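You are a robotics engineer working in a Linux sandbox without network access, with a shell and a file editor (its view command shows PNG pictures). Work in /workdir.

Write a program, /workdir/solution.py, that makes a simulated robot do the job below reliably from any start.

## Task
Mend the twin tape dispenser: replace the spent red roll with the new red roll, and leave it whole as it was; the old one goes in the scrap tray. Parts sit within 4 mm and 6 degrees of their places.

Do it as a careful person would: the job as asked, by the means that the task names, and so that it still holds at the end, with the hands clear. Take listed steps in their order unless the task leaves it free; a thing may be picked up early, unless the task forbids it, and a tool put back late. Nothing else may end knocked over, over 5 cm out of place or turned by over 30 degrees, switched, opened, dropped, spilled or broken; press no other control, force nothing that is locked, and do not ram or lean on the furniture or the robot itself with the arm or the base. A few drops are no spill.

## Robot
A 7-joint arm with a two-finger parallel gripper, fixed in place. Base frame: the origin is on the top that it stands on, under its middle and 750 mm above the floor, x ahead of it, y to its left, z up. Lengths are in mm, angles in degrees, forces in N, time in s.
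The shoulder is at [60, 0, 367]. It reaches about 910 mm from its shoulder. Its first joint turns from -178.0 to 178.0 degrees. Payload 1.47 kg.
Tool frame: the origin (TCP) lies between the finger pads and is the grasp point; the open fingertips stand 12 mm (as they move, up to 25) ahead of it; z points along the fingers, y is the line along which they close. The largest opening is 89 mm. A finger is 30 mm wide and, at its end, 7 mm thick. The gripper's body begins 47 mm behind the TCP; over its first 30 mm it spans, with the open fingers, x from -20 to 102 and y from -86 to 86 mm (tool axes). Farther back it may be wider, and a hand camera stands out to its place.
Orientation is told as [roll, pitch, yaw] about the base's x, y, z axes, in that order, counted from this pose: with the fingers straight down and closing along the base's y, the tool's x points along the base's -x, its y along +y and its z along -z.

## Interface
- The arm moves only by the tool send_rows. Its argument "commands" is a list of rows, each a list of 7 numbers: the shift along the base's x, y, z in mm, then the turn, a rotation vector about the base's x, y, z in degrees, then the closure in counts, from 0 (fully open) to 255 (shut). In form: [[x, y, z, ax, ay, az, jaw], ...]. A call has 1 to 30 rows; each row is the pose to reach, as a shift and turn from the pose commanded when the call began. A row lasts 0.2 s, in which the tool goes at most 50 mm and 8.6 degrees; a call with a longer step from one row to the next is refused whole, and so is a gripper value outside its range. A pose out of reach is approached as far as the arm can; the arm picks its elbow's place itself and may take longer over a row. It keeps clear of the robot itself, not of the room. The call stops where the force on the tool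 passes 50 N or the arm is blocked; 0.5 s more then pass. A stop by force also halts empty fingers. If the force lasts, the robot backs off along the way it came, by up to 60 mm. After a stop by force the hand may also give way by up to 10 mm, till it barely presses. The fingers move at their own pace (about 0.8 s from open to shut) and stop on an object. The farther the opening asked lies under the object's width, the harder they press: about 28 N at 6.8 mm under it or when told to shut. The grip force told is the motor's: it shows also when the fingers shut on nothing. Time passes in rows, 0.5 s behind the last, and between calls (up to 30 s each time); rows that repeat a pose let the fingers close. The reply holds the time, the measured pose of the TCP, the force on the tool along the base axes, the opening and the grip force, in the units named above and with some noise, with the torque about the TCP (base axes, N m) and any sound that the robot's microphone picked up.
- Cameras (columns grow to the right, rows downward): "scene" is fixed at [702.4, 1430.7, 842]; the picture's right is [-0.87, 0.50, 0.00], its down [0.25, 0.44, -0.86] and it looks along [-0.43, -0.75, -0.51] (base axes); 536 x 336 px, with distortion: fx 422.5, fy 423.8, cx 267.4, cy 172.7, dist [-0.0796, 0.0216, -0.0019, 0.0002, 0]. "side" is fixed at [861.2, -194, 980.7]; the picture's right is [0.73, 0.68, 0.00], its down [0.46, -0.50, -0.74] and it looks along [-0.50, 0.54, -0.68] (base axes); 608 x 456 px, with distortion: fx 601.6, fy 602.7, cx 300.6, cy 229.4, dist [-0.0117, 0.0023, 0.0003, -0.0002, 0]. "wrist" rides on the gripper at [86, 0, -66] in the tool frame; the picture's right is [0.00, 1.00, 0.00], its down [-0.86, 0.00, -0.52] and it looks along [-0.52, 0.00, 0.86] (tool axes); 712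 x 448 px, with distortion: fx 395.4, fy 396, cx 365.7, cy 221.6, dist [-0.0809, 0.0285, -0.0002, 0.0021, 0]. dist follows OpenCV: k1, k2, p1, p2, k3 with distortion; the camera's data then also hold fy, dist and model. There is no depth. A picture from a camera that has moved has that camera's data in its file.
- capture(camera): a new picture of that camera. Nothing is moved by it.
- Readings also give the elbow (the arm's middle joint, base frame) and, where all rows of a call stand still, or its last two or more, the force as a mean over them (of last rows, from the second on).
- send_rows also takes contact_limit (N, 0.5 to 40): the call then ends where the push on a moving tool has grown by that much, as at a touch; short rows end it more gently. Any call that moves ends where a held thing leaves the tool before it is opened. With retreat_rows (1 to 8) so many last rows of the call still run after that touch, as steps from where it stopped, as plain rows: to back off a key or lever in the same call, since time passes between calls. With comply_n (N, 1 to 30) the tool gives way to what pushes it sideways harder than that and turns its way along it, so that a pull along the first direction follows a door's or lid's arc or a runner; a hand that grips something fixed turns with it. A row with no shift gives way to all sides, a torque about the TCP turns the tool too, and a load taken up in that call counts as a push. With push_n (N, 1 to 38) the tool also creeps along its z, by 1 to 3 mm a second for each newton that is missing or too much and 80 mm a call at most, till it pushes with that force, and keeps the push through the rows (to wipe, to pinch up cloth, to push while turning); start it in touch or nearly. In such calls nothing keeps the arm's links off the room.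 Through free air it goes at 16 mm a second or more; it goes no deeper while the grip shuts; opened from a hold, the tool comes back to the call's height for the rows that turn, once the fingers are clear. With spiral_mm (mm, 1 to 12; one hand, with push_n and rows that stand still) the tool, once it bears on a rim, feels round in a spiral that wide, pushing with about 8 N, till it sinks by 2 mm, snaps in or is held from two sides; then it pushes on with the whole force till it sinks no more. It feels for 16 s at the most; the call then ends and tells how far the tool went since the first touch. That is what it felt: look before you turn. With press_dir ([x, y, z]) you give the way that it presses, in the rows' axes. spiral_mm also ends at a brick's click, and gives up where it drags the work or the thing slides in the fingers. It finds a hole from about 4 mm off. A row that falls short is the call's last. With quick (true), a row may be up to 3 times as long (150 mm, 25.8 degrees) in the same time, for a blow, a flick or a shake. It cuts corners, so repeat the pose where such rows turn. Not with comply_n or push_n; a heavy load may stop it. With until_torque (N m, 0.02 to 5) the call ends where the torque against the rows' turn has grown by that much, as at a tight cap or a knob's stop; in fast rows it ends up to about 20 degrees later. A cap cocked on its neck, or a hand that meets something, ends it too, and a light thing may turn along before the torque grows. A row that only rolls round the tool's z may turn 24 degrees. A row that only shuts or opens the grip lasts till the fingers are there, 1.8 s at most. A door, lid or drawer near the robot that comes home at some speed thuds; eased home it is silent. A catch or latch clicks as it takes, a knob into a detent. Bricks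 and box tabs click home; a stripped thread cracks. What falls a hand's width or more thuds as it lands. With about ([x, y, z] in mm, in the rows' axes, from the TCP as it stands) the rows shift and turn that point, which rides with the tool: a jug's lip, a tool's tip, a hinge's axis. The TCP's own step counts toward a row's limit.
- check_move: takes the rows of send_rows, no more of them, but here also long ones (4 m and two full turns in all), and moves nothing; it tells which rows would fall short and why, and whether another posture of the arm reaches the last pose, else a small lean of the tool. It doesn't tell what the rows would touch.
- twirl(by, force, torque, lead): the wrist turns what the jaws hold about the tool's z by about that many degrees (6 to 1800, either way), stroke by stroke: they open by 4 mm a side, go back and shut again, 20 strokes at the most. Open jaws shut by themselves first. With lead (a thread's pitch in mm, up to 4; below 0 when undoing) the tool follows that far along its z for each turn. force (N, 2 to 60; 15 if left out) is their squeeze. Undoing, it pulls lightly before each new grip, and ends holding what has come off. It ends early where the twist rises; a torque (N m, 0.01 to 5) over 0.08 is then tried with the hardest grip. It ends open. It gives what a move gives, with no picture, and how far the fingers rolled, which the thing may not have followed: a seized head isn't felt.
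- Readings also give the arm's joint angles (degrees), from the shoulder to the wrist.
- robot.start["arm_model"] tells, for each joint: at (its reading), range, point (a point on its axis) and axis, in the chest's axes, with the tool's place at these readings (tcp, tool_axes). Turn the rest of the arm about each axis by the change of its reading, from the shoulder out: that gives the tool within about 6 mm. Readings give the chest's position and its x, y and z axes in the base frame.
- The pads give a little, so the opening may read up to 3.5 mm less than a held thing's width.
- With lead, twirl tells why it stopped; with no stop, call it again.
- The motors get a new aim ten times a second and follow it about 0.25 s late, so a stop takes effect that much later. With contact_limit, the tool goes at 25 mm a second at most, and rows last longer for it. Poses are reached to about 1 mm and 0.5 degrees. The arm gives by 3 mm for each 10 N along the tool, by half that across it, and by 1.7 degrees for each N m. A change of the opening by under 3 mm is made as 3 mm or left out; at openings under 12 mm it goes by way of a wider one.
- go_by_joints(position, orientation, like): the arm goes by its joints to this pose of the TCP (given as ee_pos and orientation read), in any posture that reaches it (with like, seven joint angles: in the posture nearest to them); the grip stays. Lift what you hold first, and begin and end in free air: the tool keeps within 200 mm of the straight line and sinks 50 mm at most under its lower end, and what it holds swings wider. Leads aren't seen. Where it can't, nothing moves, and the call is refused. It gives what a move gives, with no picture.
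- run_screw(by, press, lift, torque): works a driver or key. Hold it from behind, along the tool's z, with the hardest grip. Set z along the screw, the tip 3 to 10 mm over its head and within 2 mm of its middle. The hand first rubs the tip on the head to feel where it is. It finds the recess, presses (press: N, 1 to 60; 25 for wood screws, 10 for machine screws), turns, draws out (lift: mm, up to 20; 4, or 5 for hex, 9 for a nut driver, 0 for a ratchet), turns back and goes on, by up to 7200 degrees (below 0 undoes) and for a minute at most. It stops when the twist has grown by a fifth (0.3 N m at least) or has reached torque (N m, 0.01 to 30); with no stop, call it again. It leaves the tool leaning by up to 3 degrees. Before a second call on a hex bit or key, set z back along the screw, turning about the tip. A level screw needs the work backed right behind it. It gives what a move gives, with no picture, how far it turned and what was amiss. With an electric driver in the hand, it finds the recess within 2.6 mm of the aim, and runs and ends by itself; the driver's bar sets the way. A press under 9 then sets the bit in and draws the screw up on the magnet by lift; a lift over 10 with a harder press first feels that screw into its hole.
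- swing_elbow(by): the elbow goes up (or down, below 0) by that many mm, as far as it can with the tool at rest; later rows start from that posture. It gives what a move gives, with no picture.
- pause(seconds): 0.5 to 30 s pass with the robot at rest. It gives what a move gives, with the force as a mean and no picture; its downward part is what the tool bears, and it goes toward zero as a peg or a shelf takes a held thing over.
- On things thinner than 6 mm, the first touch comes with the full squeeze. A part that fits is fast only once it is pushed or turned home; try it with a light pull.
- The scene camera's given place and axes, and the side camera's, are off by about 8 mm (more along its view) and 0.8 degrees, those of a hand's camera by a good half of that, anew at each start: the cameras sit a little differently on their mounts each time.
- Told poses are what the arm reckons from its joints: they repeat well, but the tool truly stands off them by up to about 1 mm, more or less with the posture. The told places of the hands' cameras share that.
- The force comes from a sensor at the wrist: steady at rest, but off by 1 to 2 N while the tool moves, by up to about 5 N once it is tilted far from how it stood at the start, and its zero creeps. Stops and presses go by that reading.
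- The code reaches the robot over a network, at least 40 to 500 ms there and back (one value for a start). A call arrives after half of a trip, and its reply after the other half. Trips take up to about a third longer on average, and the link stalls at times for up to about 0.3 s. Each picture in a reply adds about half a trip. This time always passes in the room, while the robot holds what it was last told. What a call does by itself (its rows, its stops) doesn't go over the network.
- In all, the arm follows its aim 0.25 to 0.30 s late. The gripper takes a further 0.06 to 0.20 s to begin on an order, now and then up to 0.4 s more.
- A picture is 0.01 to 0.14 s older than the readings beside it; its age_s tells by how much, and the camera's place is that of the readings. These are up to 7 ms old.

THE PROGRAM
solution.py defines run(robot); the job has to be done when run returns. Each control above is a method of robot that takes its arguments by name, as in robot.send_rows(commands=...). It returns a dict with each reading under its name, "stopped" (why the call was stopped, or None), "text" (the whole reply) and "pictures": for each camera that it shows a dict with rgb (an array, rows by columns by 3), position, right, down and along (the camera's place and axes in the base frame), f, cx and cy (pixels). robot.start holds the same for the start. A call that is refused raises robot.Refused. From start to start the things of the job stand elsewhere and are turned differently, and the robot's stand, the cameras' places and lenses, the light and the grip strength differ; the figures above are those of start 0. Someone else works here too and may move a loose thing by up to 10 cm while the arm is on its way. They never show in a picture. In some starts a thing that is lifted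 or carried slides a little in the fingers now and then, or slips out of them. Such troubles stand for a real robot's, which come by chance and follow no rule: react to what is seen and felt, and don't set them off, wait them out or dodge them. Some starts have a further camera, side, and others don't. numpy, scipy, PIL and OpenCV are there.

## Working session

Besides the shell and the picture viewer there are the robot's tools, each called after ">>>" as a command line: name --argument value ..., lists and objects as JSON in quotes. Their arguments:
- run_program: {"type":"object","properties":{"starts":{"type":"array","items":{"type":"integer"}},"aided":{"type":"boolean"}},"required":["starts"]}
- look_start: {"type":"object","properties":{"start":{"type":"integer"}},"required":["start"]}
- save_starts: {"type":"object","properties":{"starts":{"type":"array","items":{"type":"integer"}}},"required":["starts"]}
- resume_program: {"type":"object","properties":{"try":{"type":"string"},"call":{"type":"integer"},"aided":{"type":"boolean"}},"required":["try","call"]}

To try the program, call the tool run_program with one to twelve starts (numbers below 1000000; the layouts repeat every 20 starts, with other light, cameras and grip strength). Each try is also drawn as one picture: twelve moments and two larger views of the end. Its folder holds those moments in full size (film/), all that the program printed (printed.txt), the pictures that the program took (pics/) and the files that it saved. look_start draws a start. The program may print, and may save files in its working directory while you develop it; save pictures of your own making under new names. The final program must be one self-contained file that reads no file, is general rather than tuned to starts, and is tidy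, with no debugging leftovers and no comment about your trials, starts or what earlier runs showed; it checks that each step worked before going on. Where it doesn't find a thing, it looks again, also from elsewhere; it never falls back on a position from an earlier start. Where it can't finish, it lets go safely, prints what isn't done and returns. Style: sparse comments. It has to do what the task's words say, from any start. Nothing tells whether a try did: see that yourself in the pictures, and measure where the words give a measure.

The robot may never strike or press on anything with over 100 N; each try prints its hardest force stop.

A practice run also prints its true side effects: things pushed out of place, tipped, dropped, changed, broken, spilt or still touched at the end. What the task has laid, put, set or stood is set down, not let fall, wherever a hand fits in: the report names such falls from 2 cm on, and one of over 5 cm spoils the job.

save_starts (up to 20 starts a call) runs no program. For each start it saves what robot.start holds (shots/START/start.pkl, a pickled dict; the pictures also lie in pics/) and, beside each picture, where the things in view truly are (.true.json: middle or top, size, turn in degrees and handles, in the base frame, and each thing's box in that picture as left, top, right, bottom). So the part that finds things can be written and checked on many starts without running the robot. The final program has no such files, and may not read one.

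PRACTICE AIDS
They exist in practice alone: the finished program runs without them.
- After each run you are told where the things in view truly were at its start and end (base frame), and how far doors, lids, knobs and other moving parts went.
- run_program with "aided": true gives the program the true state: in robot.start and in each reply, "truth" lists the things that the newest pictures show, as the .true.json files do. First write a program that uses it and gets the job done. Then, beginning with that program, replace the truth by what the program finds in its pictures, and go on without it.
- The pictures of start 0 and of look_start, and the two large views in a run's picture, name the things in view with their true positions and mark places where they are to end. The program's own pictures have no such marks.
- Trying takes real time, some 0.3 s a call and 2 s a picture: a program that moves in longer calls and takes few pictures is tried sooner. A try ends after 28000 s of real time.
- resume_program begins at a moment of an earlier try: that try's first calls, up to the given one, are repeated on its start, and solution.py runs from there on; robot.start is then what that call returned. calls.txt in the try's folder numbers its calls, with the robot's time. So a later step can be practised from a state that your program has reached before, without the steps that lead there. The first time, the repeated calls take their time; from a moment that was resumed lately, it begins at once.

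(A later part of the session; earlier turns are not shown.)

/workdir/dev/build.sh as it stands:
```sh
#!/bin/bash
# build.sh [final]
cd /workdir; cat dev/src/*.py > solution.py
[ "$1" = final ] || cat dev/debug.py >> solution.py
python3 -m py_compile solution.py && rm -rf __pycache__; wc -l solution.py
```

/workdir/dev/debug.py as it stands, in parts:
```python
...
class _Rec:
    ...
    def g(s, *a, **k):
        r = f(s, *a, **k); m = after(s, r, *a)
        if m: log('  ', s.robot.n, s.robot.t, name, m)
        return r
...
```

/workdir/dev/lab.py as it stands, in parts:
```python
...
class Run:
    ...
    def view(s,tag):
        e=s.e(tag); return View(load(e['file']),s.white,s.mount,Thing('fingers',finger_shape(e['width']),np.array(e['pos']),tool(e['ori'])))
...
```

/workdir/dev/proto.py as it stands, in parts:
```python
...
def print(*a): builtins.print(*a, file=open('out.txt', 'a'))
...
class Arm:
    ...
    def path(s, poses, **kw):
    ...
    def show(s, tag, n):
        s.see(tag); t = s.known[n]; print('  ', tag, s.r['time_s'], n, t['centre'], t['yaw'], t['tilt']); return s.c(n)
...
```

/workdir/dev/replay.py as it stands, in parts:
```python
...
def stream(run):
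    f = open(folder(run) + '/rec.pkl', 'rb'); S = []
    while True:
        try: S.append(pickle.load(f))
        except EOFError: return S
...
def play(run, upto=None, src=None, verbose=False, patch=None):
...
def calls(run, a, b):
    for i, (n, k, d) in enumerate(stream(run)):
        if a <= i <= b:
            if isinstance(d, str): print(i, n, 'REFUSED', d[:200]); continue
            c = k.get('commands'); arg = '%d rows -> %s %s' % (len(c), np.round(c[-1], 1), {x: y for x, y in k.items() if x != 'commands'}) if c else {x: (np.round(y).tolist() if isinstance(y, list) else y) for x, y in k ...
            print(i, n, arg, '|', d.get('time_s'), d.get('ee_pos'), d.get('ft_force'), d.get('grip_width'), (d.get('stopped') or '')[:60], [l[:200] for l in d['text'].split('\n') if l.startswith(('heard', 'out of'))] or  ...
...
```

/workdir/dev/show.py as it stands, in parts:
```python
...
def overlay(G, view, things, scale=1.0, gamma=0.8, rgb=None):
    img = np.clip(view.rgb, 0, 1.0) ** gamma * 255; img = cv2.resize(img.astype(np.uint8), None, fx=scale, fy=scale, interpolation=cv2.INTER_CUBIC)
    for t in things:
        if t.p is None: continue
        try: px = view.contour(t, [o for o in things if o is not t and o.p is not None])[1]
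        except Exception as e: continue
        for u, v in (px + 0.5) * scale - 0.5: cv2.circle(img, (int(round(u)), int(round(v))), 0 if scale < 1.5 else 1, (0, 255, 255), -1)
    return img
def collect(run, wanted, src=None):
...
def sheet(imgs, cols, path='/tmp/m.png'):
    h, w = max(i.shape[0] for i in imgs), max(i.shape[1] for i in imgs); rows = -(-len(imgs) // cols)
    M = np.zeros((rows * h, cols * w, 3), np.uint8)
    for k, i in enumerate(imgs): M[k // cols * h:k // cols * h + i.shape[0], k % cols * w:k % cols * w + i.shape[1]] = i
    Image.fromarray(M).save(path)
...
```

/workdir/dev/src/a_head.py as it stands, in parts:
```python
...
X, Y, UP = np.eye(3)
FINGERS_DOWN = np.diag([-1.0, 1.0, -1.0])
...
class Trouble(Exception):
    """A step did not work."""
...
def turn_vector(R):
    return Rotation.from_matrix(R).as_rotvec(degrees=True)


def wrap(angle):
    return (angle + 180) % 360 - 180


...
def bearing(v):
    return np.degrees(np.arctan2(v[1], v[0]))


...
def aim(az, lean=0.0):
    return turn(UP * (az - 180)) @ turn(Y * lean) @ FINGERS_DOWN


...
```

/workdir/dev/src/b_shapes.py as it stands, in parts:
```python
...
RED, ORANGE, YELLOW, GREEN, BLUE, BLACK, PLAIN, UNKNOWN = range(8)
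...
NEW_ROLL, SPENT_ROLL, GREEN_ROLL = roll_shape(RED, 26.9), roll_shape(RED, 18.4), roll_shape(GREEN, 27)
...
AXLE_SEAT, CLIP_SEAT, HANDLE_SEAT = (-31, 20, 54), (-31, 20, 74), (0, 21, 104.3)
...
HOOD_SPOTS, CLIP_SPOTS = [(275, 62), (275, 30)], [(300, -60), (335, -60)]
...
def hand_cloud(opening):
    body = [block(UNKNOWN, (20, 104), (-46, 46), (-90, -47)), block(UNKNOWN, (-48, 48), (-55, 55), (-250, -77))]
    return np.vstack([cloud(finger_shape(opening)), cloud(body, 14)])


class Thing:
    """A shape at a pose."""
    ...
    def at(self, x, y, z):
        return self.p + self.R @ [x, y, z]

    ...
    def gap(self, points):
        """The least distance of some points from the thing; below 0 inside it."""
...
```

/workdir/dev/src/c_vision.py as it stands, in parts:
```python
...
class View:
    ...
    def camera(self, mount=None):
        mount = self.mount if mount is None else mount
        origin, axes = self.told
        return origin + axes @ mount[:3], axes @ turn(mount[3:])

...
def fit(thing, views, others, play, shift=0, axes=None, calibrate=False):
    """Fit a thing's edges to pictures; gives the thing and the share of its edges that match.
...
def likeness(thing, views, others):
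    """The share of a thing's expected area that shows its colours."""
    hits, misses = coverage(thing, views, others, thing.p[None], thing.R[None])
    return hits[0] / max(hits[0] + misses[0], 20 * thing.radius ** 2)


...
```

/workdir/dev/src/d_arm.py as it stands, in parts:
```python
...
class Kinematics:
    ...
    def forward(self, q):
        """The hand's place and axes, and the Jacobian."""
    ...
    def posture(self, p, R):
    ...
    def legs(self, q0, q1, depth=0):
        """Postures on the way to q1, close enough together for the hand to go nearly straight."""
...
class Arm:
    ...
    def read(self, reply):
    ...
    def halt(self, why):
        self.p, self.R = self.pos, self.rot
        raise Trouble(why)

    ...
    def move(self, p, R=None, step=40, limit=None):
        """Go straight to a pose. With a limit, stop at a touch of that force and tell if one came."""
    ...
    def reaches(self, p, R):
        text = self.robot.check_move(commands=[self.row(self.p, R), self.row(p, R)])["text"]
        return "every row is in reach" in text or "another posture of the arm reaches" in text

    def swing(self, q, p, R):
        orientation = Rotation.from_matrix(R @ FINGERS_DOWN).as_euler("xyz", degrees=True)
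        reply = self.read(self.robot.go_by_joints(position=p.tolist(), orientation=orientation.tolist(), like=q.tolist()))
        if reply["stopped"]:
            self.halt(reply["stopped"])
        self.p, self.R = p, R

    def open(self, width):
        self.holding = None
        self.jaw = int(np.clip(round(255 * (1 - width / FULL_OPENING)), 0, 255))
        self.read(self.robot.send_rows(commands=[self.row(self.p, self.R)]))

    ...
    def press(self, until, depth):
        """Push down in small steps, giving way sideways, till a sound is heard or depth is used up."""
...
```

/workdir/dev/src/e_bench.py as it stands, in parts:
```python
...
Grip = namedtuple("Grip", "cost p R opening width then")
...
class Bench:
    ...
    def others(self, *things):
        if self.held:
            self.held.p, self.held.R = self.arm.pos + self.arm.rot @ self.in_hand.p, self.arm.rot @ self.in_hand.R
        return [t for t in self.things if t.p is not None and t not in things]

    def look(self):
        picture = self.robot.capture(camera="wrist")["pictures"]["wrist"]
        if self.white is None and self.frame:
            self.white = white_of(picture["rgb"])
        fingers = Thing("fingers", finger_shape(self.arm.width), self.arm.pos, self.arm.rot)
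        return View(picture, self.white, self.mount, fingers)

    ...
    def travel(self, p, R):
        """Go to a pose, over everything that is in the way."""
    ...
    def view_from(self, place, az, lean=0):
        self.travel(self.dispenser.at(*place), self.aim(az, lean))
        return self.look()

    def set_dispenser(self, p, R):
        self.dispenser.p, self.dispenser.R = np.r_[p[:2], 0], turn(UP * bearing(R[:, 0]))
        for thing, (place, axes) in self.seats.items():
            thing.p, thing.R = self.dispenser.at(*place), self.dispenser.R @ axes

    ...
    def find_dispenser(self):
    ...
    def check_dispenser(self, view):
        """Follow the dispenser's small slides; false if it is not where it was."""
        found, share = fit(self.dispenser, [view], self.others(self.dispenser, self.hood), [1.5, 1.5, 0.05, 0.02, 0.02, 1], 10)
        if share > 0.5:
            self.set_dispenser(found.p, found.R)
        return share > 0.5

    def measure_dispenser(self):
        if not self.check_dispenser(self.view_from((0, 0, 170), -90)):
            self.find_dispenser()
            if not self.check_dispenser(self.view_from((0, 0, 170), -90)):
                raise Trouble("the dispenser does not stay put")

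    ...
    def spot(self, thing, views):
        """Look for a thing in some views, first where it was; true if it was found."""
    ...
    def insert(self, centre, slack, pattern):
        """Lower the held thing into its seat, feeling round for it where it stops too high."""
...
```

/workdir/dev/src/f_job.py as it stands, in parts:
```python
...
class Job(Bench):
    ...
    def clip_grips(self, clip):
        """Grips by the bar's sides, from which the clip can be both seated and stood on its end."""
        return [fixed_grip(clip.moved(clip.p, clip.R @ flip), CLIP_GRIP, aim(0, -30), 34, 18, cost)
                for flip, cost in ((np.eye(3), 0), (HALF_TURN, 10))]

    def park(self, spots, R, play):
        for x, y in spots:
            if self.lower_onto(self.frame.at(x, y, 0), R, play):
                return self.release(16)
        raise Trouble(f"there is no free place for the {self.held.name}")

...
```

```bash
cd /workdir; cat > dev/ed.py <<'E'
def edit(part, *pairs):
    import glob
    f = glob.glob('/workdir/dev/src/%s_*.py' % part)[0] if len(part) == 1 else part; s = open(f).read()
    for a, b in zip(pairs[::2], pairs[1::2]):
        assert s.count(a) == 1, (s.count(a), a)
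        s = s.replace(a, b)
    open(f, 'w').write(s)
E
cat > /tmp/e.py <<'E'
import sys; sys.path.insert(0,'dev')
from ed import edit
edit('c', '''        self.masks[BLACK] = (value < 0.52) & (saturation * value < 0.085)
''','''        mirrors_tray = (hue > 30) & (hue < 65) & (value < 0.26)
        self.masks[BLACK] = (value < 0.52) & (saturation * value < 0.085) | mirrors_tray
        self.masks[YELLOW] &= value > 0.22
''')
edit('d', '''    def posture(self, p, R):
''','''    def posture(self, p, R):
        """The cost of the best joint angles for a pose, infinite if there are none, and the angles."""
''','''                if best_cost <= abs(third):
                    return best
''','''                if best_cost <= abs(third):
                    return best_cost, best
''','''4 * max(0, 20 - room[6]) + 2 * max(0, abs(q[4]) - 95)
''','''4 * max(0, 20 - room[6]) + 2 * max(0, abs(q[4]) - 95) + 80 * (q[5] < 5)
''','''                    best_cost, best = cost, q
        return best
''','''                    best_cost, best = cost, q
        return best_cost, best
''','''    def swing(self, q, p, R):
        orientation = Rotation.from_matrix(R @ FINGERS_DOWN).as_euler("xyz", degrees=True)
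        reply = self.read(self.robot.go_by_joints(position=p.tolist(), orientation=orientation.tolist(), like=q.tolist()))
        if reply["stopped"]:
            self.halt(reply["stopped"])
        self.p, self.R = p, R
''','''    def swing(self, q, p, R):
        """Go to a pose by the joints; false if the arm refused and went straight instead."""
        angles = Rotation.from_matrix(R @ FINGERS_DOWN).as_euler("xyz", degrees=True)
        try:
            reply = self.read(self.robot.go_by_joints(position=p.tolist(), orientation=angles.tolist(), like=q.tolist()))
        except self.robot.Refused:
            if self.move(p, R, step=5, limit=10):
                self.halt("the hand met something on its way")
            return False
        if reply["stopped"]:
            self.halt(reply["stopped"])
        self.p, self.R = p, R
        return True
''')
edit('e', '''    def travel(self, p, R):''','''    def travel(self, p, R, detours=3):''',
'''kinematics.posture(end, R)
''','''kinematics.posture(end, R)[1]
''','''        for q in legs[1:-1]:
            arm.swing(q, *kinematics.forward(q)[:2])
''','''        for q in legs[1:-1]:
            if not arm.swing(q, *kinematics.forward(q)[:2]):
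                if not detours:
                    raise Trouble("the arm finds no way")
                return self.travel(p, R, detours - 1)
''','''self.arm.kinematics.posture(q, R) is not None for q in places''','''self.arm.kinematics.posture(q, R)[0] < 80 for q in places''',
'''        self.failed_grips = []
''','''        self.tried = []
''','''            repeats = sum(np.linalg.norm(turn_vector(grip.R @ R.T)) < 25 for R in self.failed_grips)
            rated.append((grip.cost + 20 * max(0, 1.5 - room) + max(0, 25 - body) + 40 * repeats, room, grip))
        for _, room, grip in sorted(rated, key=lambda r: r[0])[:25]:
            if room > -3 and self.arm.kinematics.posture(grip.p, grip.R) is not None:
                if self.arm.reaches(grip.p - UP * 5, grip.R):
                    return grip
''','''            repeats = sum(t is thing and np.linalg.norm(turn_vector(grip.R @ R.T)) < 25 for t, R in self.tried)
            if room > -3:
                rated.append(grip.dearer(20 * max(0, 1.5 - room) + max(0, 25 - body) + 40 * repeats))
        rated = [g.dearer(0.4 * self.arm.kinematics.posture(g.p, g.R)[0]) for g in sorted(rated, key=COST)[:25]]
        for grip in sorted(rated, key=COST):
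            if grip.cost < np.inf and self.arm.reaches(grip.p - UP * 5, grip.R):
                return grip
''','''        self.failed_grips.append(grip.R)
''','''        self.tried.append((thing, grip.R))
''','''self.failed_grips.pop()''','''self.tried.pop()''','''        self.failed_grips.clear()
''','','''is in reach and has not failed''','''is in reach and has not been tried''',
'''Grip = namedtuple("Grip", "cost p R opening width then")
''','''class Grip(namedtuple("Grip", "cost p R opening width then")):
    def dearer(self, by):
        return self._replace(cost=self.cost + by)


COST = attrgetter("cost")''','''        if share > 0.5:
            self.set_dispenser(found.p, found.R)
        return share > 0.5
''','''        if view.camera()[1][2, 2] > -0.7:  # a grazing view is too vague to correct by
            return share > 0.4 and np.linalg.norm(found.p - self.dispenser.p) < 4
        if share > 0.5:
            self.set_dispenser(found.p, found.R)
        return share > 0.5
''')
edit('a','from collections import namedtuple\n','from collections import namedtuple\nfrom operator import attrgetter\n')
edit('f','g._replace(cost=g.cost + weight * abs(wrap(bearing(g.R[:, 1]) + 90 - heading)))','g.dearer(weight * abs(wrap(bearing(g.R[:, 1]) + 90 - heading)))',
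'''            arm.heard = ""
            arm.press("pop", 4)''','''            arm.press("pop", 4)''')
E
python3 /tmp/e.py; sed -i 's/^COST = attrgetter("cost")$/COST = attrgetter("cost")/' dev/src/e_bench.py; head -16 dev/src/e_bench.py; dev/build.sh
```

```text
# ---------------------------------------------------------------- finding, taking and putting

class Grip(namedtuple("Grip", "cost p R opening width then")):
    def dearer(self, by):
        return self._replace(cost=self.cost + by)


COST = attrgetter("cost")
AXES = np.array([pointing(az, rise) for rise in range(-90, 91, 22) for az in
                 np.linspace(0, 360, 1 + int(16 * np.cos(np.radians(rise))), endpoint=False)])
SPINS = turn(np.outer(np.arange(0, 180, 15), UP))
FACES = (SPINS[:6, None] @ Rotation.create_group("O").as_matrix()).reshape(-1, 3, 3)
MOUNT_VIEWS = [((0, -96, 160), 90, 0), ((0, -70, 145), 60, 25), ((0, -40, 155), 0, 0),
               ((0, -10, 160), -90, -20), ((0, 0, 160), -90, 0)]
OVERVIEWS = [((-90, 20, 290), -90), ((-40, 50, 280), 0), ((130, 10, 290), -90),
             ((290, 0, 290), -90), ((60, -10, 260), 60), ((-60, 130, 280), -30)]
1428 solution.py
```

>>> run_program --starts '[106]' --aided true

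```text
start 106: the program ran to its end; ended at 337 s after 237 calls; force stops 0; side effects: none; picture: runs/031_start106/film.png
truly, at the start (base frame, mm): ribbed spool middle [441.0, -30.0, 54.0], turned -26.0 degrees; ribbed spool middle [379.0, -30.0, 54.0], turned -23.0 degrees; green roll middle [441.0, -30.0, 54.0], turned -26.0 degrees; spool clip middle [441.0, -30.0, 74.0], turned 0.0 degrees; red roll middle [295.0, -97.0, 20.0], turned 78.0 degrees; spool clip middle [379.0, -30.0, 74.0], turned 0.0 degrees; dust hood middle [410.0, -29.0, 77.0], turned 0.0 degrees; spent red roll middle [379.0, -30.0, 54.0], turned -23.0 degrees; scrap tray top [572.0, -40.0, 14.0], turned 0.0 degrees; twin tape dispenser middle [410.0, -50.0, 37.0], turned 0.0 degrees; tape work board middle [430.0, -30.0, 5.0], turned 0.0 degrees; scrap tray middle [572.0, -40.0, 24.0], turned 0.0 degrees
truly, at the end (base frame, mm): ribbed spool middle [441.0, -30.0, 54.0], turned -37.0 degrees; ribbed spool middle [380.0, -30.0, 54.0], turned -90.0 degrees; green roll middle [441.0, -30.0, 54.0], turned -37.0 degrees; spool clip middle [441.0, -30.0, 74.0], turned 0.0 degrees; red roll middle [380.0, -30.0, 54.0], turned -90.0 degrees; spool clip middle [710.0, -110.0, 25.0], turned 180.0 degrees; dust hood middle [686.0, 13.0, 35.0], turned 90.0 degrees; spent red roll middle [572.0, -4.0, 24.0], turned 60.0 degrees; scrap tray top [572.0, -40.0, 14.0], turned 0.0 degrees; scrap tray middle [572.0, -40.0, 24.0], turned 0.0 degrees; twin tape dispenser middle [410.0, -50.0, 37.0], turned 0.0 degrees; tape work board middle [430.0, -30.0, 5.0], turned 0.0 degrees; blue cleaning cloth middle [696.0, -13.0, -147.0], its own corners [[570.0, -156.0, -147.0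], [829.0, -142.0, -147.0], [818.0, 121.0, -147.0], [559.0, 106.0, -146.0]], 100% lying open; tape dispenser leaflet middle [690.0, 214.0, 133.0], turned -9.0 degrees; top pedestal drawer middle [695.0, 15.0, -246.0], slid to 0.0 (shut 0.0, open 405.0)
truly, parts that move: top pedestal drawer slides from 0 (shut) to 405 (open) mm: 0 at the start, 0 to 0 on the way, 0 at the end; cable hatch flap turns from 0 (shut) to 100 (open) degrees: 37 at the start, 37 to 37 on the way, 37 at the end
refit_clip: there is no room to take the clip
refit_clip: there is no room to take the clip
refit_clip: there is no room to take the clip
refit_clip: there is no room to take the clip
refit_clip: there is no room to take the clip
refit_clip: there is no room to take the clip
Stopped, since there is no room to take the clip. Not done: put the clip back; leave the spent roll in the tray; put the hood back; bring the hand clear.
```

```bash
cd /workdir; sed -n '/FREE_SPOOL/,$p' runs/031_start106/out.txt | cut -c1-190 | head -75
```

```text
FREE_SPOOL 66 89.8
   69 93.5 check_dispenser True rise 90 err [-0.3 -0.6  0. ] tilt 0 [1.0]
   70 93.5 choose az 0 lean 0 then [180   0]
   74 99.3 check_dispenser True rise 90 err [ 0.  -1.2  0. ] tilt 0 [0.82]
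   77 105.5 take [-0.7  0.  21.9] spent roll at [-31.  20.  54.] rise 0 err [-0.  -1.3  0. ] tilt 90 w 36.8 [0.82]
   82 114.1 check_hold [-0.5  0.  21.9] spent roll at [161.6 -14.2  67.6] rise 0 err [-0.3 -1.2  0.6] tilt 90 [1.0, 0.82, 0.84]
   84 119.9 feel True short [ 0.4  0.3 13. ] f [-0.1 -0.2  0.5]
   91 129.2 spot True spent roll at [163.8 -14.3  32.5] rise 1 err [-0.2 -1.3  0.5] tilt 90 [0.82, 0.84, 0.94, 0.94]
   92 129.2 choose az -90 lean -38 then None
   98 138.0 take [-5.4 -0.  20. ] spent roll at [163.9 -13.4  32.7] rise 1 err [-0.  -0.4  0.7] tilt 90 w 36.8 [0.68]
   104 146.9 check_hold [-4.1  0.  19.3] spent roll at [161.6  47.3  74.1] rise 88 err [ 0.6 -0.7  2.1] tilt 180 [0.94, 0.68, 0.74]
       106 152.9 ['heard: pop'] [-0.3, -0.6, 0.0]
   106 152.9 feel True short [ 0.8 -0.5 13.2] f [-0.3 -0.6  0. ]
   107 153.8 press True [566.8 -16.3  54.4]
   108 156.7 feel True short [-0.4  0.   2.9] f [-0.3 -0.6  0.6]
FIT_SPOOL 110 159.2
   115 165.6 spot True new roll at [-115.8  -46.2   19.7] rise 89 err [-0.7 -0.7 -0.3] tilt 0 [0.68, 0.74, 0.94, 0.95]
   116 165.6 choose az 7 lean 0 then [90.   0.5]
   122 176.7 take [-0.5  0.  16.9] new roll at [-115.3  -46.5   19.8] rise 89 err [-0.2 -1.  -0.2] tilt 0 w 54.0 [0.93]
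   126 180.9 check_hold [ 0.1  0.1 16.6] new roll at [-33.7  22.9 109.6] rise 89 err [ 0.3 -0.4  0.6] tilt 1 [0.95, 0.93, 0.99]
   128 186.6 feel True short [ 0.   0.6 12.7] f [-0.1 -0.4 -0.3]
   134 192.1 spot True new roll at [-36.1  23.8  73.6] rise 90 err [-1.1 -0.5 -0.4] tilt 0 [0.93, 0.99, 0.99, 0.99]
   138 197.3 spot True spool at [161.5  46.5  38. ] rise 89 err [-0.5 -1.5  0. ] tilt 176 [0.99, 0.99, 0.96, 0.93]
   139 197.3 choose az -7 lean -1 then [90. -0.]
   145 207.9 take [ 0.6 -0.  34.4] spool at [161.7  46.7  38. ] rise 89 err [-0.4 -1.3  0. ] tilt 176 w 29.6 [0.94]
   149 212.4 check_hold [ 0.6  0.  35. ] spool at [-36.2  23.5 128.3] rise 90 err [-1.2 -0.8 -0.7] tilt 177 [0.52, 0.52, 0.52]
   151 220.3 feel True short [ 0.7 -0.5  4.5] f [-0.5 -0.3  1. ]
   157 226.1 spot True new roll at [-34.2  22.6  73.7] rise 89 err [-0.2 -0.7 -0.3] tilt 0 [0.52, 0.99, 0.94, 0.95]
   160 232.8 feel True short [0.3 0.5 8.4] f [-0.1 -0.2  0.7]
       165 240.3 ['heard: snap'] [-3.6, -0.1, 17.8]
   166 242.0 press True [375.1 -29.5 114.2]
SEAT_ROLL 167 242.8
   171 245.5 spot True new roll at [-34.   22.5  75. ] rise 90 err [ 0.  -0.8  1. ] tilt 0 [0.99, 0.94, 0.95, 0.98]
   172 245.5 choose az 49 lean 57 then [  0.  -33.3]
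   180 261.7 take [-10.9   0.   17.1] new roll at [-34.   22.4  75.2] rise 89 err [ 0.  -0.9  1.2] tilt 0 w 54.0 [0.98]
   186 273.5 check_hold [-10.7   0.   17.3] new roll at [161.4 -14.2  75.7] rise 1 err [-0.6 -2.1  0.7] tilt 90 [0.98, 0.98, 0.71]
   188 279.3 feel True short [ 0.4 -0.1 12.5] f [-0.4 -0.5  0.3]
   194 284.9 spot True new roll at [158.5 -13.8  40.9] rise -0 err [-1.4 -1.7 -0.1] tilt 90 [0.98, 0.71, 0.86, 0.87]
   195 284.9 choose az -1 lean 0 then None
   201 293.9 take [-0.4  0.  42.5] new roll at [158.6 -13.5  40.9] rise 0 err [-1.3 -1.5 -0.1] tilt 90 w 18.8 [1.0]
   206 301.3 check_hold [-0.   0.  42.3] new roll at [-31.2  20.  104.3] rise -0 err [-0.2 -0.3  0.3] tilt 90 [0.87, 1.0, 0.76]
   206 301.3 check_dispenser True rise 90 err [-0.  -0.7  0. ] tilt 0 [0.99]
   208 308.7 feel True short [0.8 0.4 2.9] f [-0.7 -0.2  1. ]
   212 312.5 check_dispenser True rise 90 err [-0.1 -0.5  0. ] tilt 0 [0.99]
   213 312.5 spot True new roll at [-31.7  21.4  53.7] rise -2 err [-1.7  1.  -0.3] tilt 90 [0.55, 0.55, 0.02, 0.03]
REFIT_CLIP 213 312.5
   217 319.2 spot True clip at [300.2 -59.5  24.6] rise -0 err [-0.  -0.9 -0.4] tilt 90 [0.02, 0.03, 0.98, 0.96]
!! TROUBLE 217 319.2 there is no room to take the clip ['refit_clip', 'take', 'choose']
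   221 322.8 spot True clip at [300.3 -59.5  24.5] rise -0 err [ 0.  -0.9 -0.5] tilt 90 [0.98, 0.96, 0.98, 0.96]
!! TROUBLE 221 322.8 there is no room to take the clip ['refit_clip', 'take', 'choose']
   225 326.4 spot True clip at [300.2 -59.6  24.5] rise -0 err [-0.1 -1.  -0.5] tilt 90 [0.98, 0.96, 0.98, 0.98]
!! TROUBLE 225 326.4 there is no room to take the clip ['refit_clip', 'take', 'choose']
   229 330.0 spot True clip at [300.4 -59.8  24.6] rise -0 err [ 0.1 -1.2 -0.4] tilt 90 [0.98, 0.98, 0.98, 0.95]
!! TROUBLE 229 330.0 there is no room to take the clip ['refit_clip', 'take', 'choose']
   233 333.5 spot True clip at [300.3 -59.6  24.6] rise -0 err [-0.  -1.  -0.4] tilt 90 [0.98, 0.95, 0.97, 0.96]
!! TROUBLE 233 333.5 there is no room to take the clip ['refit_clip', 'take', 'choose']
   237 337.1 spot True clip at [300.4 -59.6  24.6] rise -0 err [ 0.1 -1.  -0.4] tilt 90 [0.97, 0.96, 0.98, 0.96]
!! TROUBLE 237 337.1 there is no room to take the clip ['refit_clip', 'take', 'choose']
RECOVER 237 337.1
cpu 22.204337964
```

```bash
cd /workdir; cat > /tmp/t.py <<'E'
import sys; sys.path.insert(0,'dev')
from replay import *
G = play('031', 217); J = G['JOB']; globals().update({k:v for k,v in G.items() if not k.startswith('__')})
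print(J.clip.R)
for g in J.clip_grips(J.clip):
    pts=hand_cloud(g.opening); print(g.p, g.R[:,2], J.arm.kinematics.posture(g.p,g.R))
    for t in J.others()+J.room:
        d=t.gap(g.p+pts@g.R.T)
        if d<20: print('   ',t.name,d, pts[np.argmin([t.gap((g.p+g.R@q)[None]) for q in pts])])
E
python3 /tmp/t.py
```

```text
stop: end 218
[[-0. -0. -1.]
 [ 0.  1. -0.]
 [ 1. -0. -0.]]
[ 679.5 -110.9   44. ] [ 0.9  0.  -0.5] (np.int64(80), array([-17. ,  65.9,   0. , 111.1, -17.7, -57.3,   1. ]))
    tray 3.6295393253857355 [-48.   0. -77.]
    hood -1.3105228140059353 [  5.3 -57.   -9.5]
    clip 7.6 [ -5.3 -16.5  20.2]
    ground 17.698941434428747 [-16. -26.  25.]
[ 679.6 -111.     4.8] [0.9 0.  0.5] (np.float64(76.1436881680404), array([-48. , 105.1,  30. ,  76.7, 118.1,  97.2, -19. ]))
    tray 2.431789828283092 [-48.   0. -77.]
    hood -1.138258285393377 [-5.3 57.  -9.5]
    clip 7.599999999999996 [ -5.3 -16.5  25. ]
    ground -44.495614538775 [ -34.3   55.  -156.8]
```

```bash
cd /workdir; cat > dev/odd.py <<'E'
import sys; sys.path.insert(0,'/workdir/dev')
from replay import *
for run in sys.argv[1:]:
    print(run)
    for i,(n,k,d) in enumerate(stream(run)):
        if isinstance(d,str): print('  ',i,n,'REFUSED',d[:60], np.round(k.get('like',[])).astype(int)); continue
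        if n=='go_by_joints':
            q=np.array(d['joint angles']); l=np.array(k['like'])
            if q[5]<5 or abs(q[6])>165 or abs(q[2])>35 or np.abs(q-l).max()>25: print('  ',i,l.round().astype(int),q.round().astype(int))
E
python3 dev/odd.py 031; grep choose runs/031_start106/out.txt
```

```text
031
   5 [-54 -27  39 139  24  57 108] [-53 -27  37 139  23  56 109]
   60 [-18  41   0 126 -21 -48   5] [-18  41   0 126 -21 -48   5]
   67 [ -8  22  -4 149  -6 -20  41] [ -8  22  -3 149  -5 -20  40]
   29 31.5 choose az -90 lean 0 then None
   47 57.5 choose az 0 lean -30 then None
   70 93.5 choose az 0 lean 0 then [180   0]
   92 129.2 choose az -90 lean -38 then None
   116 165.6 choose az 7 lean 0 then [90.   0.5]
   139 197.3 choose az -7 lean -1 then [90. -0.]
   172 245.5 choose az 49 lean 57 then [  0.  -33.3]
   195 284.9 choose az -1 lean 0 then None
!! TROUBLE 217 319.2 there is no room to take the clip ['refit_clip', 'take', 'choose']
!! TROUBLE 221 322.8 there is no room to take the clip ['refit_clip', 'take', 'choose']
!! TROUBLE 225 326.4 there is no room to take the clip ['refit_clip', 'take', 'choose']
!! TROUBLE 229 330.0 there is no room to take the clip ['refit_clip', 'take', 'choose']
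!! TROUBLE 233 333.5 there is no room to take the clip ['refit_clip', 'take', 'choose']
!! TROUBLE 237 337.1 there is no room to take the clip ['refit_clip', 'take', 'choose']
```

View /workdir/start0/pics/000_scene.png

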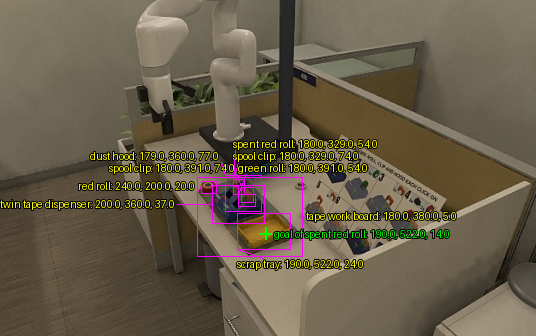

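```bash
cd /workdir; cat > /tmp/t.py <<'E'
import sys; sys.path.insert(0,'dev')
from show import *
G,out=collect('031',[149,206,213]); globals().update({k:v for k,v in G.items() if not k.startswith('__')})
v,T=out[213]; t=[x for x in T if x.name=='new roll'][0]; O=[x for x in T if x is not t]
for shape in (t.shape, NEW_ROLL):
    u=Thing('',shape,t.p,t.R); f,sh=fit(u,[v],O,[4,4,3,6,6,6],10); print(sh,likeness(f,[v],O),likeness(u,[v],O),f.p-t.p)
imgs=[overlay(G,*out[n],2)[100:800,300:1100] for n in (149,213)]
sheet(imgs,2)
E
python3 /tmp/t.py
```

```text
stop: end 214
0.6344827586206897 0.8916083916083916 0.8741721854304636 [-1.2  0.8 -0.6]
0.8484848484848485 0.9279999999999999 0.8676470588235294 [-1.   0.5 -0.3]
```

View /tmp/m.png

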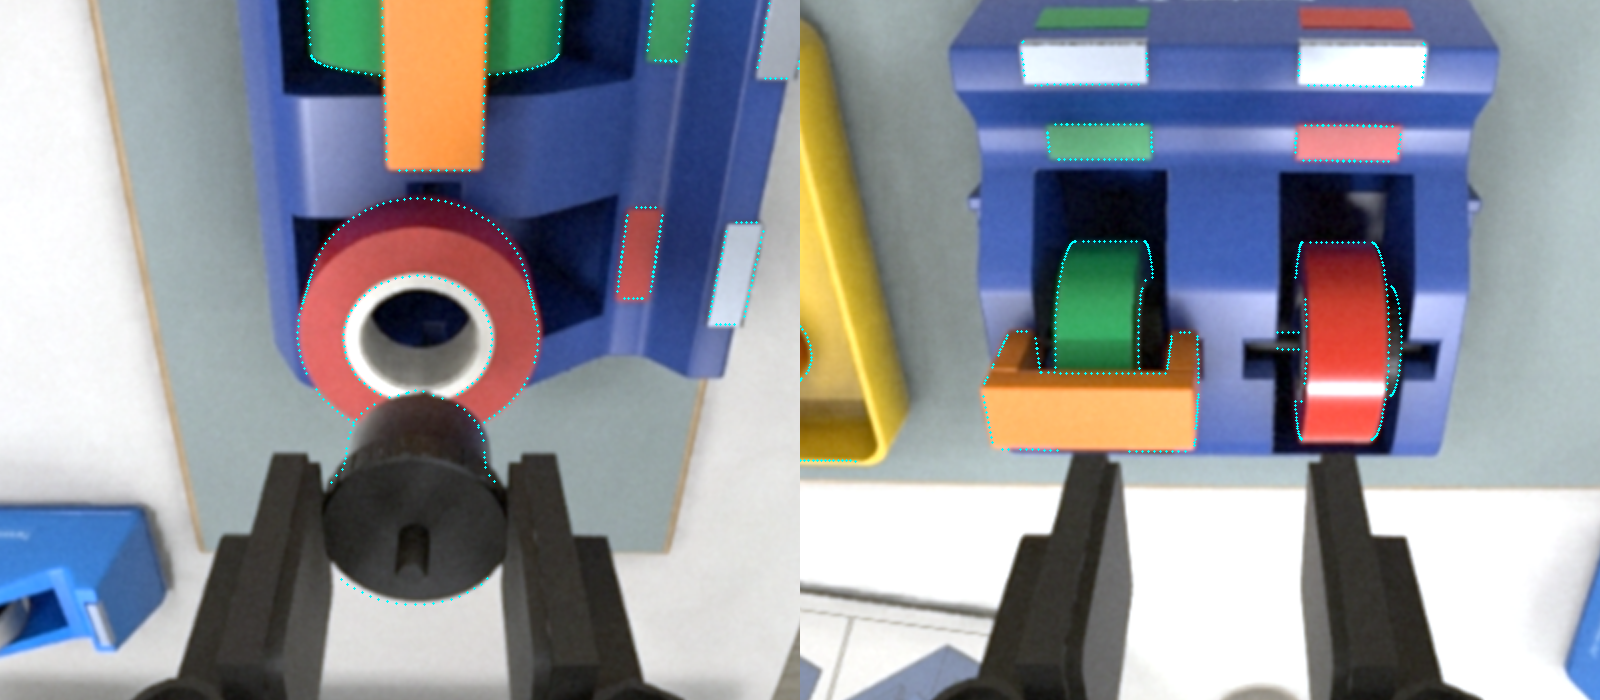

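```bash
cd /workdir; cat > /tmp/e.py <<'E'
import sys; sys.path.insert(0,'dev')
from ed import edit
edit('f', '''        self.measure_dispenser()
        if not self.spot(roll, [self.look()]) or np.linalg.norm(roll.p - self.dispenser.at(*AXLE_SEAT)) > 4:
''','''        views, others = [self.measure_dispenser()], self.others(roll)
        found, share = fit(Thing("", NEW_ROLL, roll.p, roll.R), views, others, [3, 3, 3, 3, 3, 3], 10)
        if share * likeness(found, views, others) < 0.4 or np.linalg.norm(found.p - roll.p) > 4.5:
''','''self.park(CLIP_SPOTS, self.aim(0, 60), (4''','''self.park(CLIP_SPOTS, self.aim(CLIP_HEADING, 60), (4''',
'''        self.park(CLIP_SPOTS, self.aim(*grip.then), (4''','''        self.park(CLIP_SPOTS, self.aim(CLIP_HEADING + grip.then, 60), (4''',
'._replace(then=(0, 60))','._replace(then=0)','width + 14, width, (az, 60))','width + 14, width, az)',
'''CLIP_GRIP = (19.6, 0, 30.4)
''','''CLIP_GRIP, CLIP_HEADING = (19.6, 0, 30.4), 25
''')
edit('e','''        if not self.check_dispenser(self.view_from((0, 0, 170), -90)):
            self.find_dispenser()
            if not self.check_dispenser(self.view_from((0, 0, 170), -90)):
                raise Trouble("the dispenser does not stay put")
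''','''        for _ in range(2):
            view = self.view_from((0, 0, 170), -90)
            if self.check_dispenser(view):
                return view
            self.find_dispenser()
        raise Trouble("the dispenser does not stay put")
''')
E
python3 /tmp/e.py; dev/build.sh
```

```text
1431 solution.py
```

>>> run_program --starts '[106,120,123]' --aided true

```text
start 106: the program ran to its end; ended at 897 s after 637 calls; force stops 0; side effects: none; picture: runs/032_start106/film.png
truly, at the start (base frame, mm): ribbed spool middle [441.0, -30.0, 54.0], turned -26.0 degrees; ribbed spool middle [379.0, -30.0, 54.0], turned -23.0 degrees; green roll middle [441.0, -30.0, 54.0], turned -26.0 degrees; spool clip middle [441.0, -30.0, 74.0], turned 0.0 degrees; red roll middle [295.0, -97.0, 20.0], turned 78.0 degrees; spool clip middle [379.0, -30.0, 74.0], turned 0.0 degrees; dust hood middle [410.0, -29.0, 77.0], turned 0.0 degrees; spent red roll middle [379.0, -30.0, 54.0], turned -23.0 degrees; scrap tray top [572.0, -40.0, 14.0], turned 0.0 degrees; twin tape dispenser middle [410.0, -50.0, 37.0], turned 0.0 degrees; tape work board middle [430.0, -30.0, 5.0], turned 0.0 degrees; scrap tray middle [572.0, -40.0, 24.0], turned 0.0 degrees
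truly, at the end (base frame, mm): ribbed spool middle [379.0, -29.0, 54.0], turned -89.0 degrees; green roll middle [439.0, -29.0, 54.0], turned 90.0 degrees; spool clip middle [440.0, -28.0, 74.0], turned 1.0 degrees; red roll middle [379.0, -29.0, 54.0], turned -89.0 degrees; spool clip middle [378.0, -29.0, 74.0], turned 1.0 degrees; dust hood middle [686.0, 10.0, 35.0], turned 87.0 degrees; spent red roll middle [572.0, -3.0, 24.0], turned 60.0 degrees; scrap tray top [572.0, -40.0, 14.0], turned 0.0 degrees; scrap tray middle [572.0, -40.0, 24.0], turned 0.0 degrees; tape dispenser leaflet middle [690.0, 214.0, 133.0], turned -9.0 degrees; blue cleaning cloth middle [696.0, -13.0, -147.0], its own corners [[570.0, -156.0, -147.0], [829.0, -142.0, -147.0], [818.0, 121.0, -147.0], [559.0, 106.0, -146.0]], 100% lying open; tape work board middle [430.0, -30.0, 5.0], turned 0.0 degrees; twin tape dispenser middle [409.0, -49.0, 37.0], turned 1.0 degrees; top pedestal drawer middle [695.0, 15.0, -246.0], slid to 0.0 (shut 0.0, open 405.0); full tape roll middle [393.0, 217.0, 6.0], turned 0.0 degrees
truly, parts that move: top pedestal drawer slides from 0 (shut) to 405 (open) mm: 0 at the start, 0 to 0 on the way, 0 at the end; cable hatch flap turns from 0 (shut) to 100 (open) degrees: 37 at the start, 37 to 37 on the way, 37 at the end
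refit_hood: the hood does not go in
refit_hood: the hood does not go in
refit_hood: the hood does not go in
refit_hood: the hood does not go in
refit_hood: the hood does not go in
refit_hood: the hood does not go in
Stopped, since the hood does not go in. Not done: put the hood back; bring the hand clear.

start 120: the program ran to its end; ended at 406 s after 281 calls; force stops 0; side effects: none; picture: runs/032_start120/film.png
truly, at the start (base frame, mm): ribbed spool middle [180.0, 391.0, 54.0], turned 64.0 degrees; ribbed spool middle [180.0, 329.0, 54.0], turned 67.0 degrees; green roll middle [180.0, 391.0, 54.0], turned 64.0 degrees; spool clip middle [180.0, 391.0, 74.0], turned 90.0 degrees; red roll middle [240.0, 200.0, 20.0], turned 159.0 degrees; spool clip middle [180.0, 329.0, 74.0], turned 90.0 degrees; dust hood middle [179.0, 360.0, 77.0], turned 90.0 degrees; spent red roll middle [180.0, 329.0, 54.0], turned 67.0 degrees; scrap tray top [190.0, 522.0, 14.0], turned 90.0 degrees; twin tape dispenser middle [200.0, 360.0, 37.0], turned 90.0 degrees; tape work board middle [180.0, 380.0, 5.0], turned 90.0 degrees
truly, at the end (base frame, mm): ribbed spool middle [180.0, 392.0, 54.0], turned 168.0 degrees; ribbed spool middle [180.0, 330.0, 54.0], turned 0.0 degrees; green roll middle [180.0, 392.0, 54.0], turned 168.0 degrees; spool clip middle [180.0, 392.0, 74.0], turned 90.0 degrees; red roll middle [180.0, 330.0, 54.0], turned 0.0 degrees; spool clip middle [180.0, 330.0, 74.0], turned 90.0 degrees; dust hood middle [179.0, 361.0, 77.0], turned 90.0 degrees; spent red roll middle [152.0, 523.0, 24.0], turned 146.0 degrees; scrap tray top [190.0, 523.0, 14.0], turned 90.0 degrees; twin tape dispenser middle [200.0, 361.0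, 37.0], turned 90.0 degrees; tape work board middle [180.0, 381.0, 5.0], turned 90.0 degrees; scrap tray middle [190.0, 523.0, 24.0], turned 90.0 degrees; tape dispenser middle [16.0, 174.0, 22.0], turned 91.0 degrees; full tape roll middle [-67.0, 343.0, 6.0], turned 90.0 degrees
truly, parts that move: top pedestal drawer slides from 0 (shut) to 405 (open) mm: 0 at the start, 0 to 0 on the way, 0 at the end
The new red roll is in, clip and hood are back on, and the spent roll is in the tray.

start 123: the program ran to its end; ended at 440 s after 252 calls; force stops 0; side effects: none; picture: runs/032_start123/film.png
truly, at the start (base frame, mm): ribbed spool middle [441.0, -230.0, 54.0], turned -30.0 degrees; ribbed spool middle [379.0, -230.0, 54.0], turned -27.0 degrees; green roll middle [441.0, -230.0, 54.0], turned -30.0 degrees; spool clip middle [441.0, -230.0, 74.0], turned 0.0 degrees; red roll middle [296.0, -156.0, 20.0], turned 178.0 degrees; spool clip middle [379.0, -230.0, 74.0], turned 0.0 degrees; dust hood middle [410.0, -229.0, 77.0], turned 0.0 degrees; spent red roll middle [379.0, -230.0, 54.0], turned -27.0 degrees; scrap tray top [572.0, -240.0, 14.0], turned 0.0 degrees
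truly, at the end (base frame, mm): ribbed spool middle [441.0, -230.0, 54.0], turned 81.0 degrees; ribbed spool middle [379.0, -230.0, 54.0], turned 90.0 degrees; green roll middle [441.0, -230.0, 54.0], turned 81.0 degrees; spool clip middle [441.0, -230.0, 74.0], turned 0.0 degrees; red roll middle [379.0, -230.0, 54.0], turned -90.0 degrees; spool clip middle [710.0, -310.0, 25.0], turned -155.0 degrees; dust hood middle [685.0, -188.0, 35.0], turned 90.0 degrees; spent red roll middle [573.0, -204.0, 24.0], turned -36.0 degrees; scrap tray top [572.0, -240.0, 14.0], turned 0.0 degrees; twin tape dispenser middle [410.0, -250.0, 37.0], turned 0.0 degrees; tape work board middle [430.0, -230.0, 5.0], turned 0.0 degrees; scrap tray middle [572.0, -240.0, 24.0], turned 0.0 degrees; tape dispenser middle [224.0, -66.0, 22.0], turned 1.0 degrees; tape spool middle [224.0, -52.0, 33.0], turned 28.0 degrees; nearly used-up tape roll middle [221.0, -52.0, 33.0], turned 16.0 degrees; full tape roll middle [393.0, 17.0, 6.0], turned 0.0 degrees
truly, parts that move: top pedestal drawer slides from 0 (shut) to 405 (open) mm: 0 at the start, 0 to 0 on the way, 0 at the end; cable hatch flap turns from 0 (shut) to 100 (open) degrees: 37 at the start, 37 to 37 on the way, 37 at the end
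free_spool: the part slipped out of the fingers
free_spool: the fingers met something before the spent roll
free_spool: the fingers met something before the spent roll
refit_clip: there is no room to look
refit_clip: there is no room to look
refit_clip: there is no room to look
refit_clip: there is no room to look
refit_clip: there is no room to look
refit_clip: there is no room to look
Stopped, since there is no room to look. Not done: put the clip back; leave the spent roll in the tray; put the hood back; bring the hand clear.
```

```bash
cd /workdir; sed -n '/REFIT_CLIP/,$p' runs/032_start106/out.txt | cut -c1-170 | head -44; echo; sed -n '/REFIT_CLIP/,$p' runs/032_start120/out.txt | cut -c1-170
```

```text
REFIT_CLIP 212 309.7
   216 314.6 spot True clip at [300.  -64.2  24.6] rise -0 err [-0.9 -1.4 -0.4] tilt 90 [1.0, 0.74, 0.96, 0.9]
   217 314.6 choose az 24 lean 60 then None
   225 329.1 take [-1.8 -0.  36.4] clip at [301.3 -64.2  24.6] rise 0 err [ 0.5 -1.4 -0.4] tilt 90 w 18.0 [0.99]
   231 338.4 check_hold [-0.7 -0.  35.3] clip at [-29.4  19.8 121.7] rise 89 err [ 0.1 -1.  -0.3] tilt 0 [0.9, 0.99, 1.0]
   231 338.4 check_dispenser True rise 90 err [-0.4 -0.6 -0. ] tilt 0 [0.8]
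   233 345.4 feel True short [ 0.1 -0.1  4.9] f [-0.2 -0.2  1. ]
       236 349.8 ['heard: snap'] [-2.1, 0.3, 16.6]
   237 350.7 press True [395.9 -30.3 104.6]
SCRAP_SPENT_ROLL 239 353.4
   241 356.1 measure_tray tray at [163.1   6.1   0. ] rise 90 err [-0.3 -2.2  0. ] tilt 0 [0.96]
   245 360.3 spot True spent roll at [162.9  44.   23.9] rise 89 err [-0.8 -1.3 -0.1] tilt 180 [0.19, 0.13, 0.07, 0.83]
REFIT_HOOD 245 360.3
   247 364.9 check_dispenser True rise 90 err [-0.7 -0.7 -0. ] tilt 0 [0.99]
   251 368.9 spot True hood at [278.   57.3  64.7] rise 88 err [ 1.4 -1.4  2.4] tilt 0 [0.99, 0.8, 0.82, 0.81]
   252 368.9 choose az -1 lean 1 then None
   258 377.5 take [-0.  -0.  17.5] hood at [278.8  57.7  64.7] rise 88 err [ 2.2 -1.1  2.4] tilt 0 w 10.0 [0.98]
   261 381.3 check_hold [-0.   0.  18.6] hood at [ -0.6  20.9 168.9] rise 90 err [ 0.4 -2.9  1.6] tilt 2 [0.36, 0.36, 0.36]
   261 381.3 check_dispenser True rise 90 err [-0.7 -1.   0. ] tilt 0 [1.0]
   264 390.4 feel True short [ 0.5 -0.1  8.4] f [-0.3 -0.3 -0.1]
   267 393.8 feel True short [ 0.7 -0.5  8.5] f [-0.3 -0.2 -0.3]
   270 397.2 feel True short [ 0.8 -0.   8.3] f [-0.3  0.2  0.4]
   273 400.5 feel True short [-0.4  0.4  8.5] f [-0.8  0.  -0.3]
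   276 404.5 feel True short [ 0.3 -0.4  9.2] f [ 2.2  0.  -0.7]
   279 408.9 feel True short [ 0.6 -0.   8.5] f [-0.6 -0.2  0.4]
   282 412.4 feel True short [ 0.5 -0.   6.8] f [-0.5  0.2  0.9]
   285 415.5 feel True short [-0.3  0.2  8.5] f [-1.  -0.3 -0.5]
   288 418.7 feel True short [ 0.5 -0.2  8.5] f [ 0.5  0.  -0.1]
   291 422.0 feel True short [-0.2  0.2  8.3] f [-0.6 -0.2 -0.6]
   294 425.4 feel True short [ 0.9 -0.2  8.2] f [-0.4 -0.2  0.1]
   297 428.6 feel True short [-0.9  0.5  9.5] f [-1.3 -0.3 -0.1]
   300 431.9 feel True short [ 1.7 -0.1  8.8] f [ 2.9  0.6 -0.7]
   303 435.2 feel True short [-0.2 -0.  10.6] f [ 2.1  0.6 -0.9]
!! TROUBLE 304 436.0 the hood does not go in ['refit_hood', 'click_in', 'insert']
   309 449.9 feel True short [-0.4 -0.1 26.4] f [-0.2 -0.2 -0.7]
   313 455.1 check_dispenser True rise 90 err [-0.6 -0.4  0. ] tilt 0 [1.0]
   317 459.0 spot True hood at [278.7  57.7  65.9] rise 87 err [ 1.4 -1.1  3.6] tilt 0 [0.0, 0.69, 0.04, 0.7]
   318 459.0 choose az -3 lean 2 then None
   324 470.9 take [-0.4  0.  17.8] hood at [279.4  57.7  65.9] rise 87 err [ 2.1 -1.2  3.6] tilt 0 w 10.4 [0.97]
   327 474.7 check_hold [-0.4  0.  19.6] hood at [ -0.5  20.4 169. ] rise 90 err [ 0.7 -2.9  1.7] tilt 3 [0.32, 0.32, 0.32]
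   327 474.7 check_dispenser True rise 90 err [-0.9 -0.7  0. ] tilt 0 [1.0]
   330 483.9 feel True short [0.4 0.3 8.5] f [-0.1 -0.2  0.8]
   333 487.3 feel True short [-0.2 -0.   8.5] f [-0.5 -0.2  0.4]
   336 490.7 feel True short [ 0.8 -0.1  8.5] f [-0.1 -0.1  0.1]

REFIT_CLIP 214 308.9
   219 314.4 spot True clip at [299.7 -59.5  24.5] rise 0 err [ 0.3  0.4 -0.5] tilt 90 [0.99, 0.93, 0.98, 0.98]
   220 314.4 choose az 24 lean 60 then None
   228 327.5 take [-1.8  0.  36.6] clip at [299.8 -59.5  24.5] rise 0 err [ 0.5  0.4 -0.5] tilt 90 w 18.0 [1.0]
   234 336.5 check_hold [-1.6 -0.  36. ] clip at [-30.9  20.1 121.9] rise 89 err [ 0.  -0.2 -0.1] tilt 0 [0.98, 1.0, 1.0]
   234 336.5 check_dispenser True .] rise 90 err [0.8 0.6 0. ] tilt 0 [0.78]
   236 343.5 feel True short [0.4 0.3 4.1] f [-1.6 -0.6  0.8]
       240 349.2 ['heard: snap'] [-1.8, -3.6, 14.3]
   241 350.0 press True [179.6 349.  104.2]
SCRAP_SPENT_ROLL 243 352.4
   245 354.9 measure_tray tray at [162.1   9.9   0. ] rise 90 err [1.  0.1 0. ] tilt 0 [0.92]
   249 359.0 spot True spent roll at [162.7  47.7  23.7] rise 90 err [ 0.6 -0.1 -0.3] tilt 180 [0.92, 0.87, 0.89, 0.87]
REFIT_HOOD 249 359.0
   251 362.2 check_dispenser True .] rise 90 err [0.8 0.5 0. ] tilt 0 [1.0]
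   255 365.8 spot True hood at [275.1  62.2  61.1] rise 88 err [ 0.2  0.5 -1.2] tilt 0 [0.87, 1.0, 0.82, 0.81]
   256 365.8 choose az -0 lean 0 then None
   262 373.9 take [-0.1  0.  18.5] hood at [275.1  62.9  61.1] rise 89 err [ 0.2  1.1 -1.2] tilt 0 w 9.9 [1.0]
   265 377.6 check_hold [-0.1 -0.  17.8] hood at [ -0.1  20.9 171.5] rise 90 err [ 0.7  0.3 -0.8] tilt 1 [0.32, 0.32, 0.32]
   265 377.6 check_dispenser True .] rise 90 err [0.7 0.9 0. ] tilt 0 [0.99]
   268 387.1 feel True short [0.  0.1 4.1] f [-0.5 -0.2  0.2]
       277 400.8 ['heard: snap'] [-1.9, -6.9, 29.3]
   278 401.6 press True [178.5 360.5 121.7]
STEP_BACK 280 404.7
cpu 20.237905887
```

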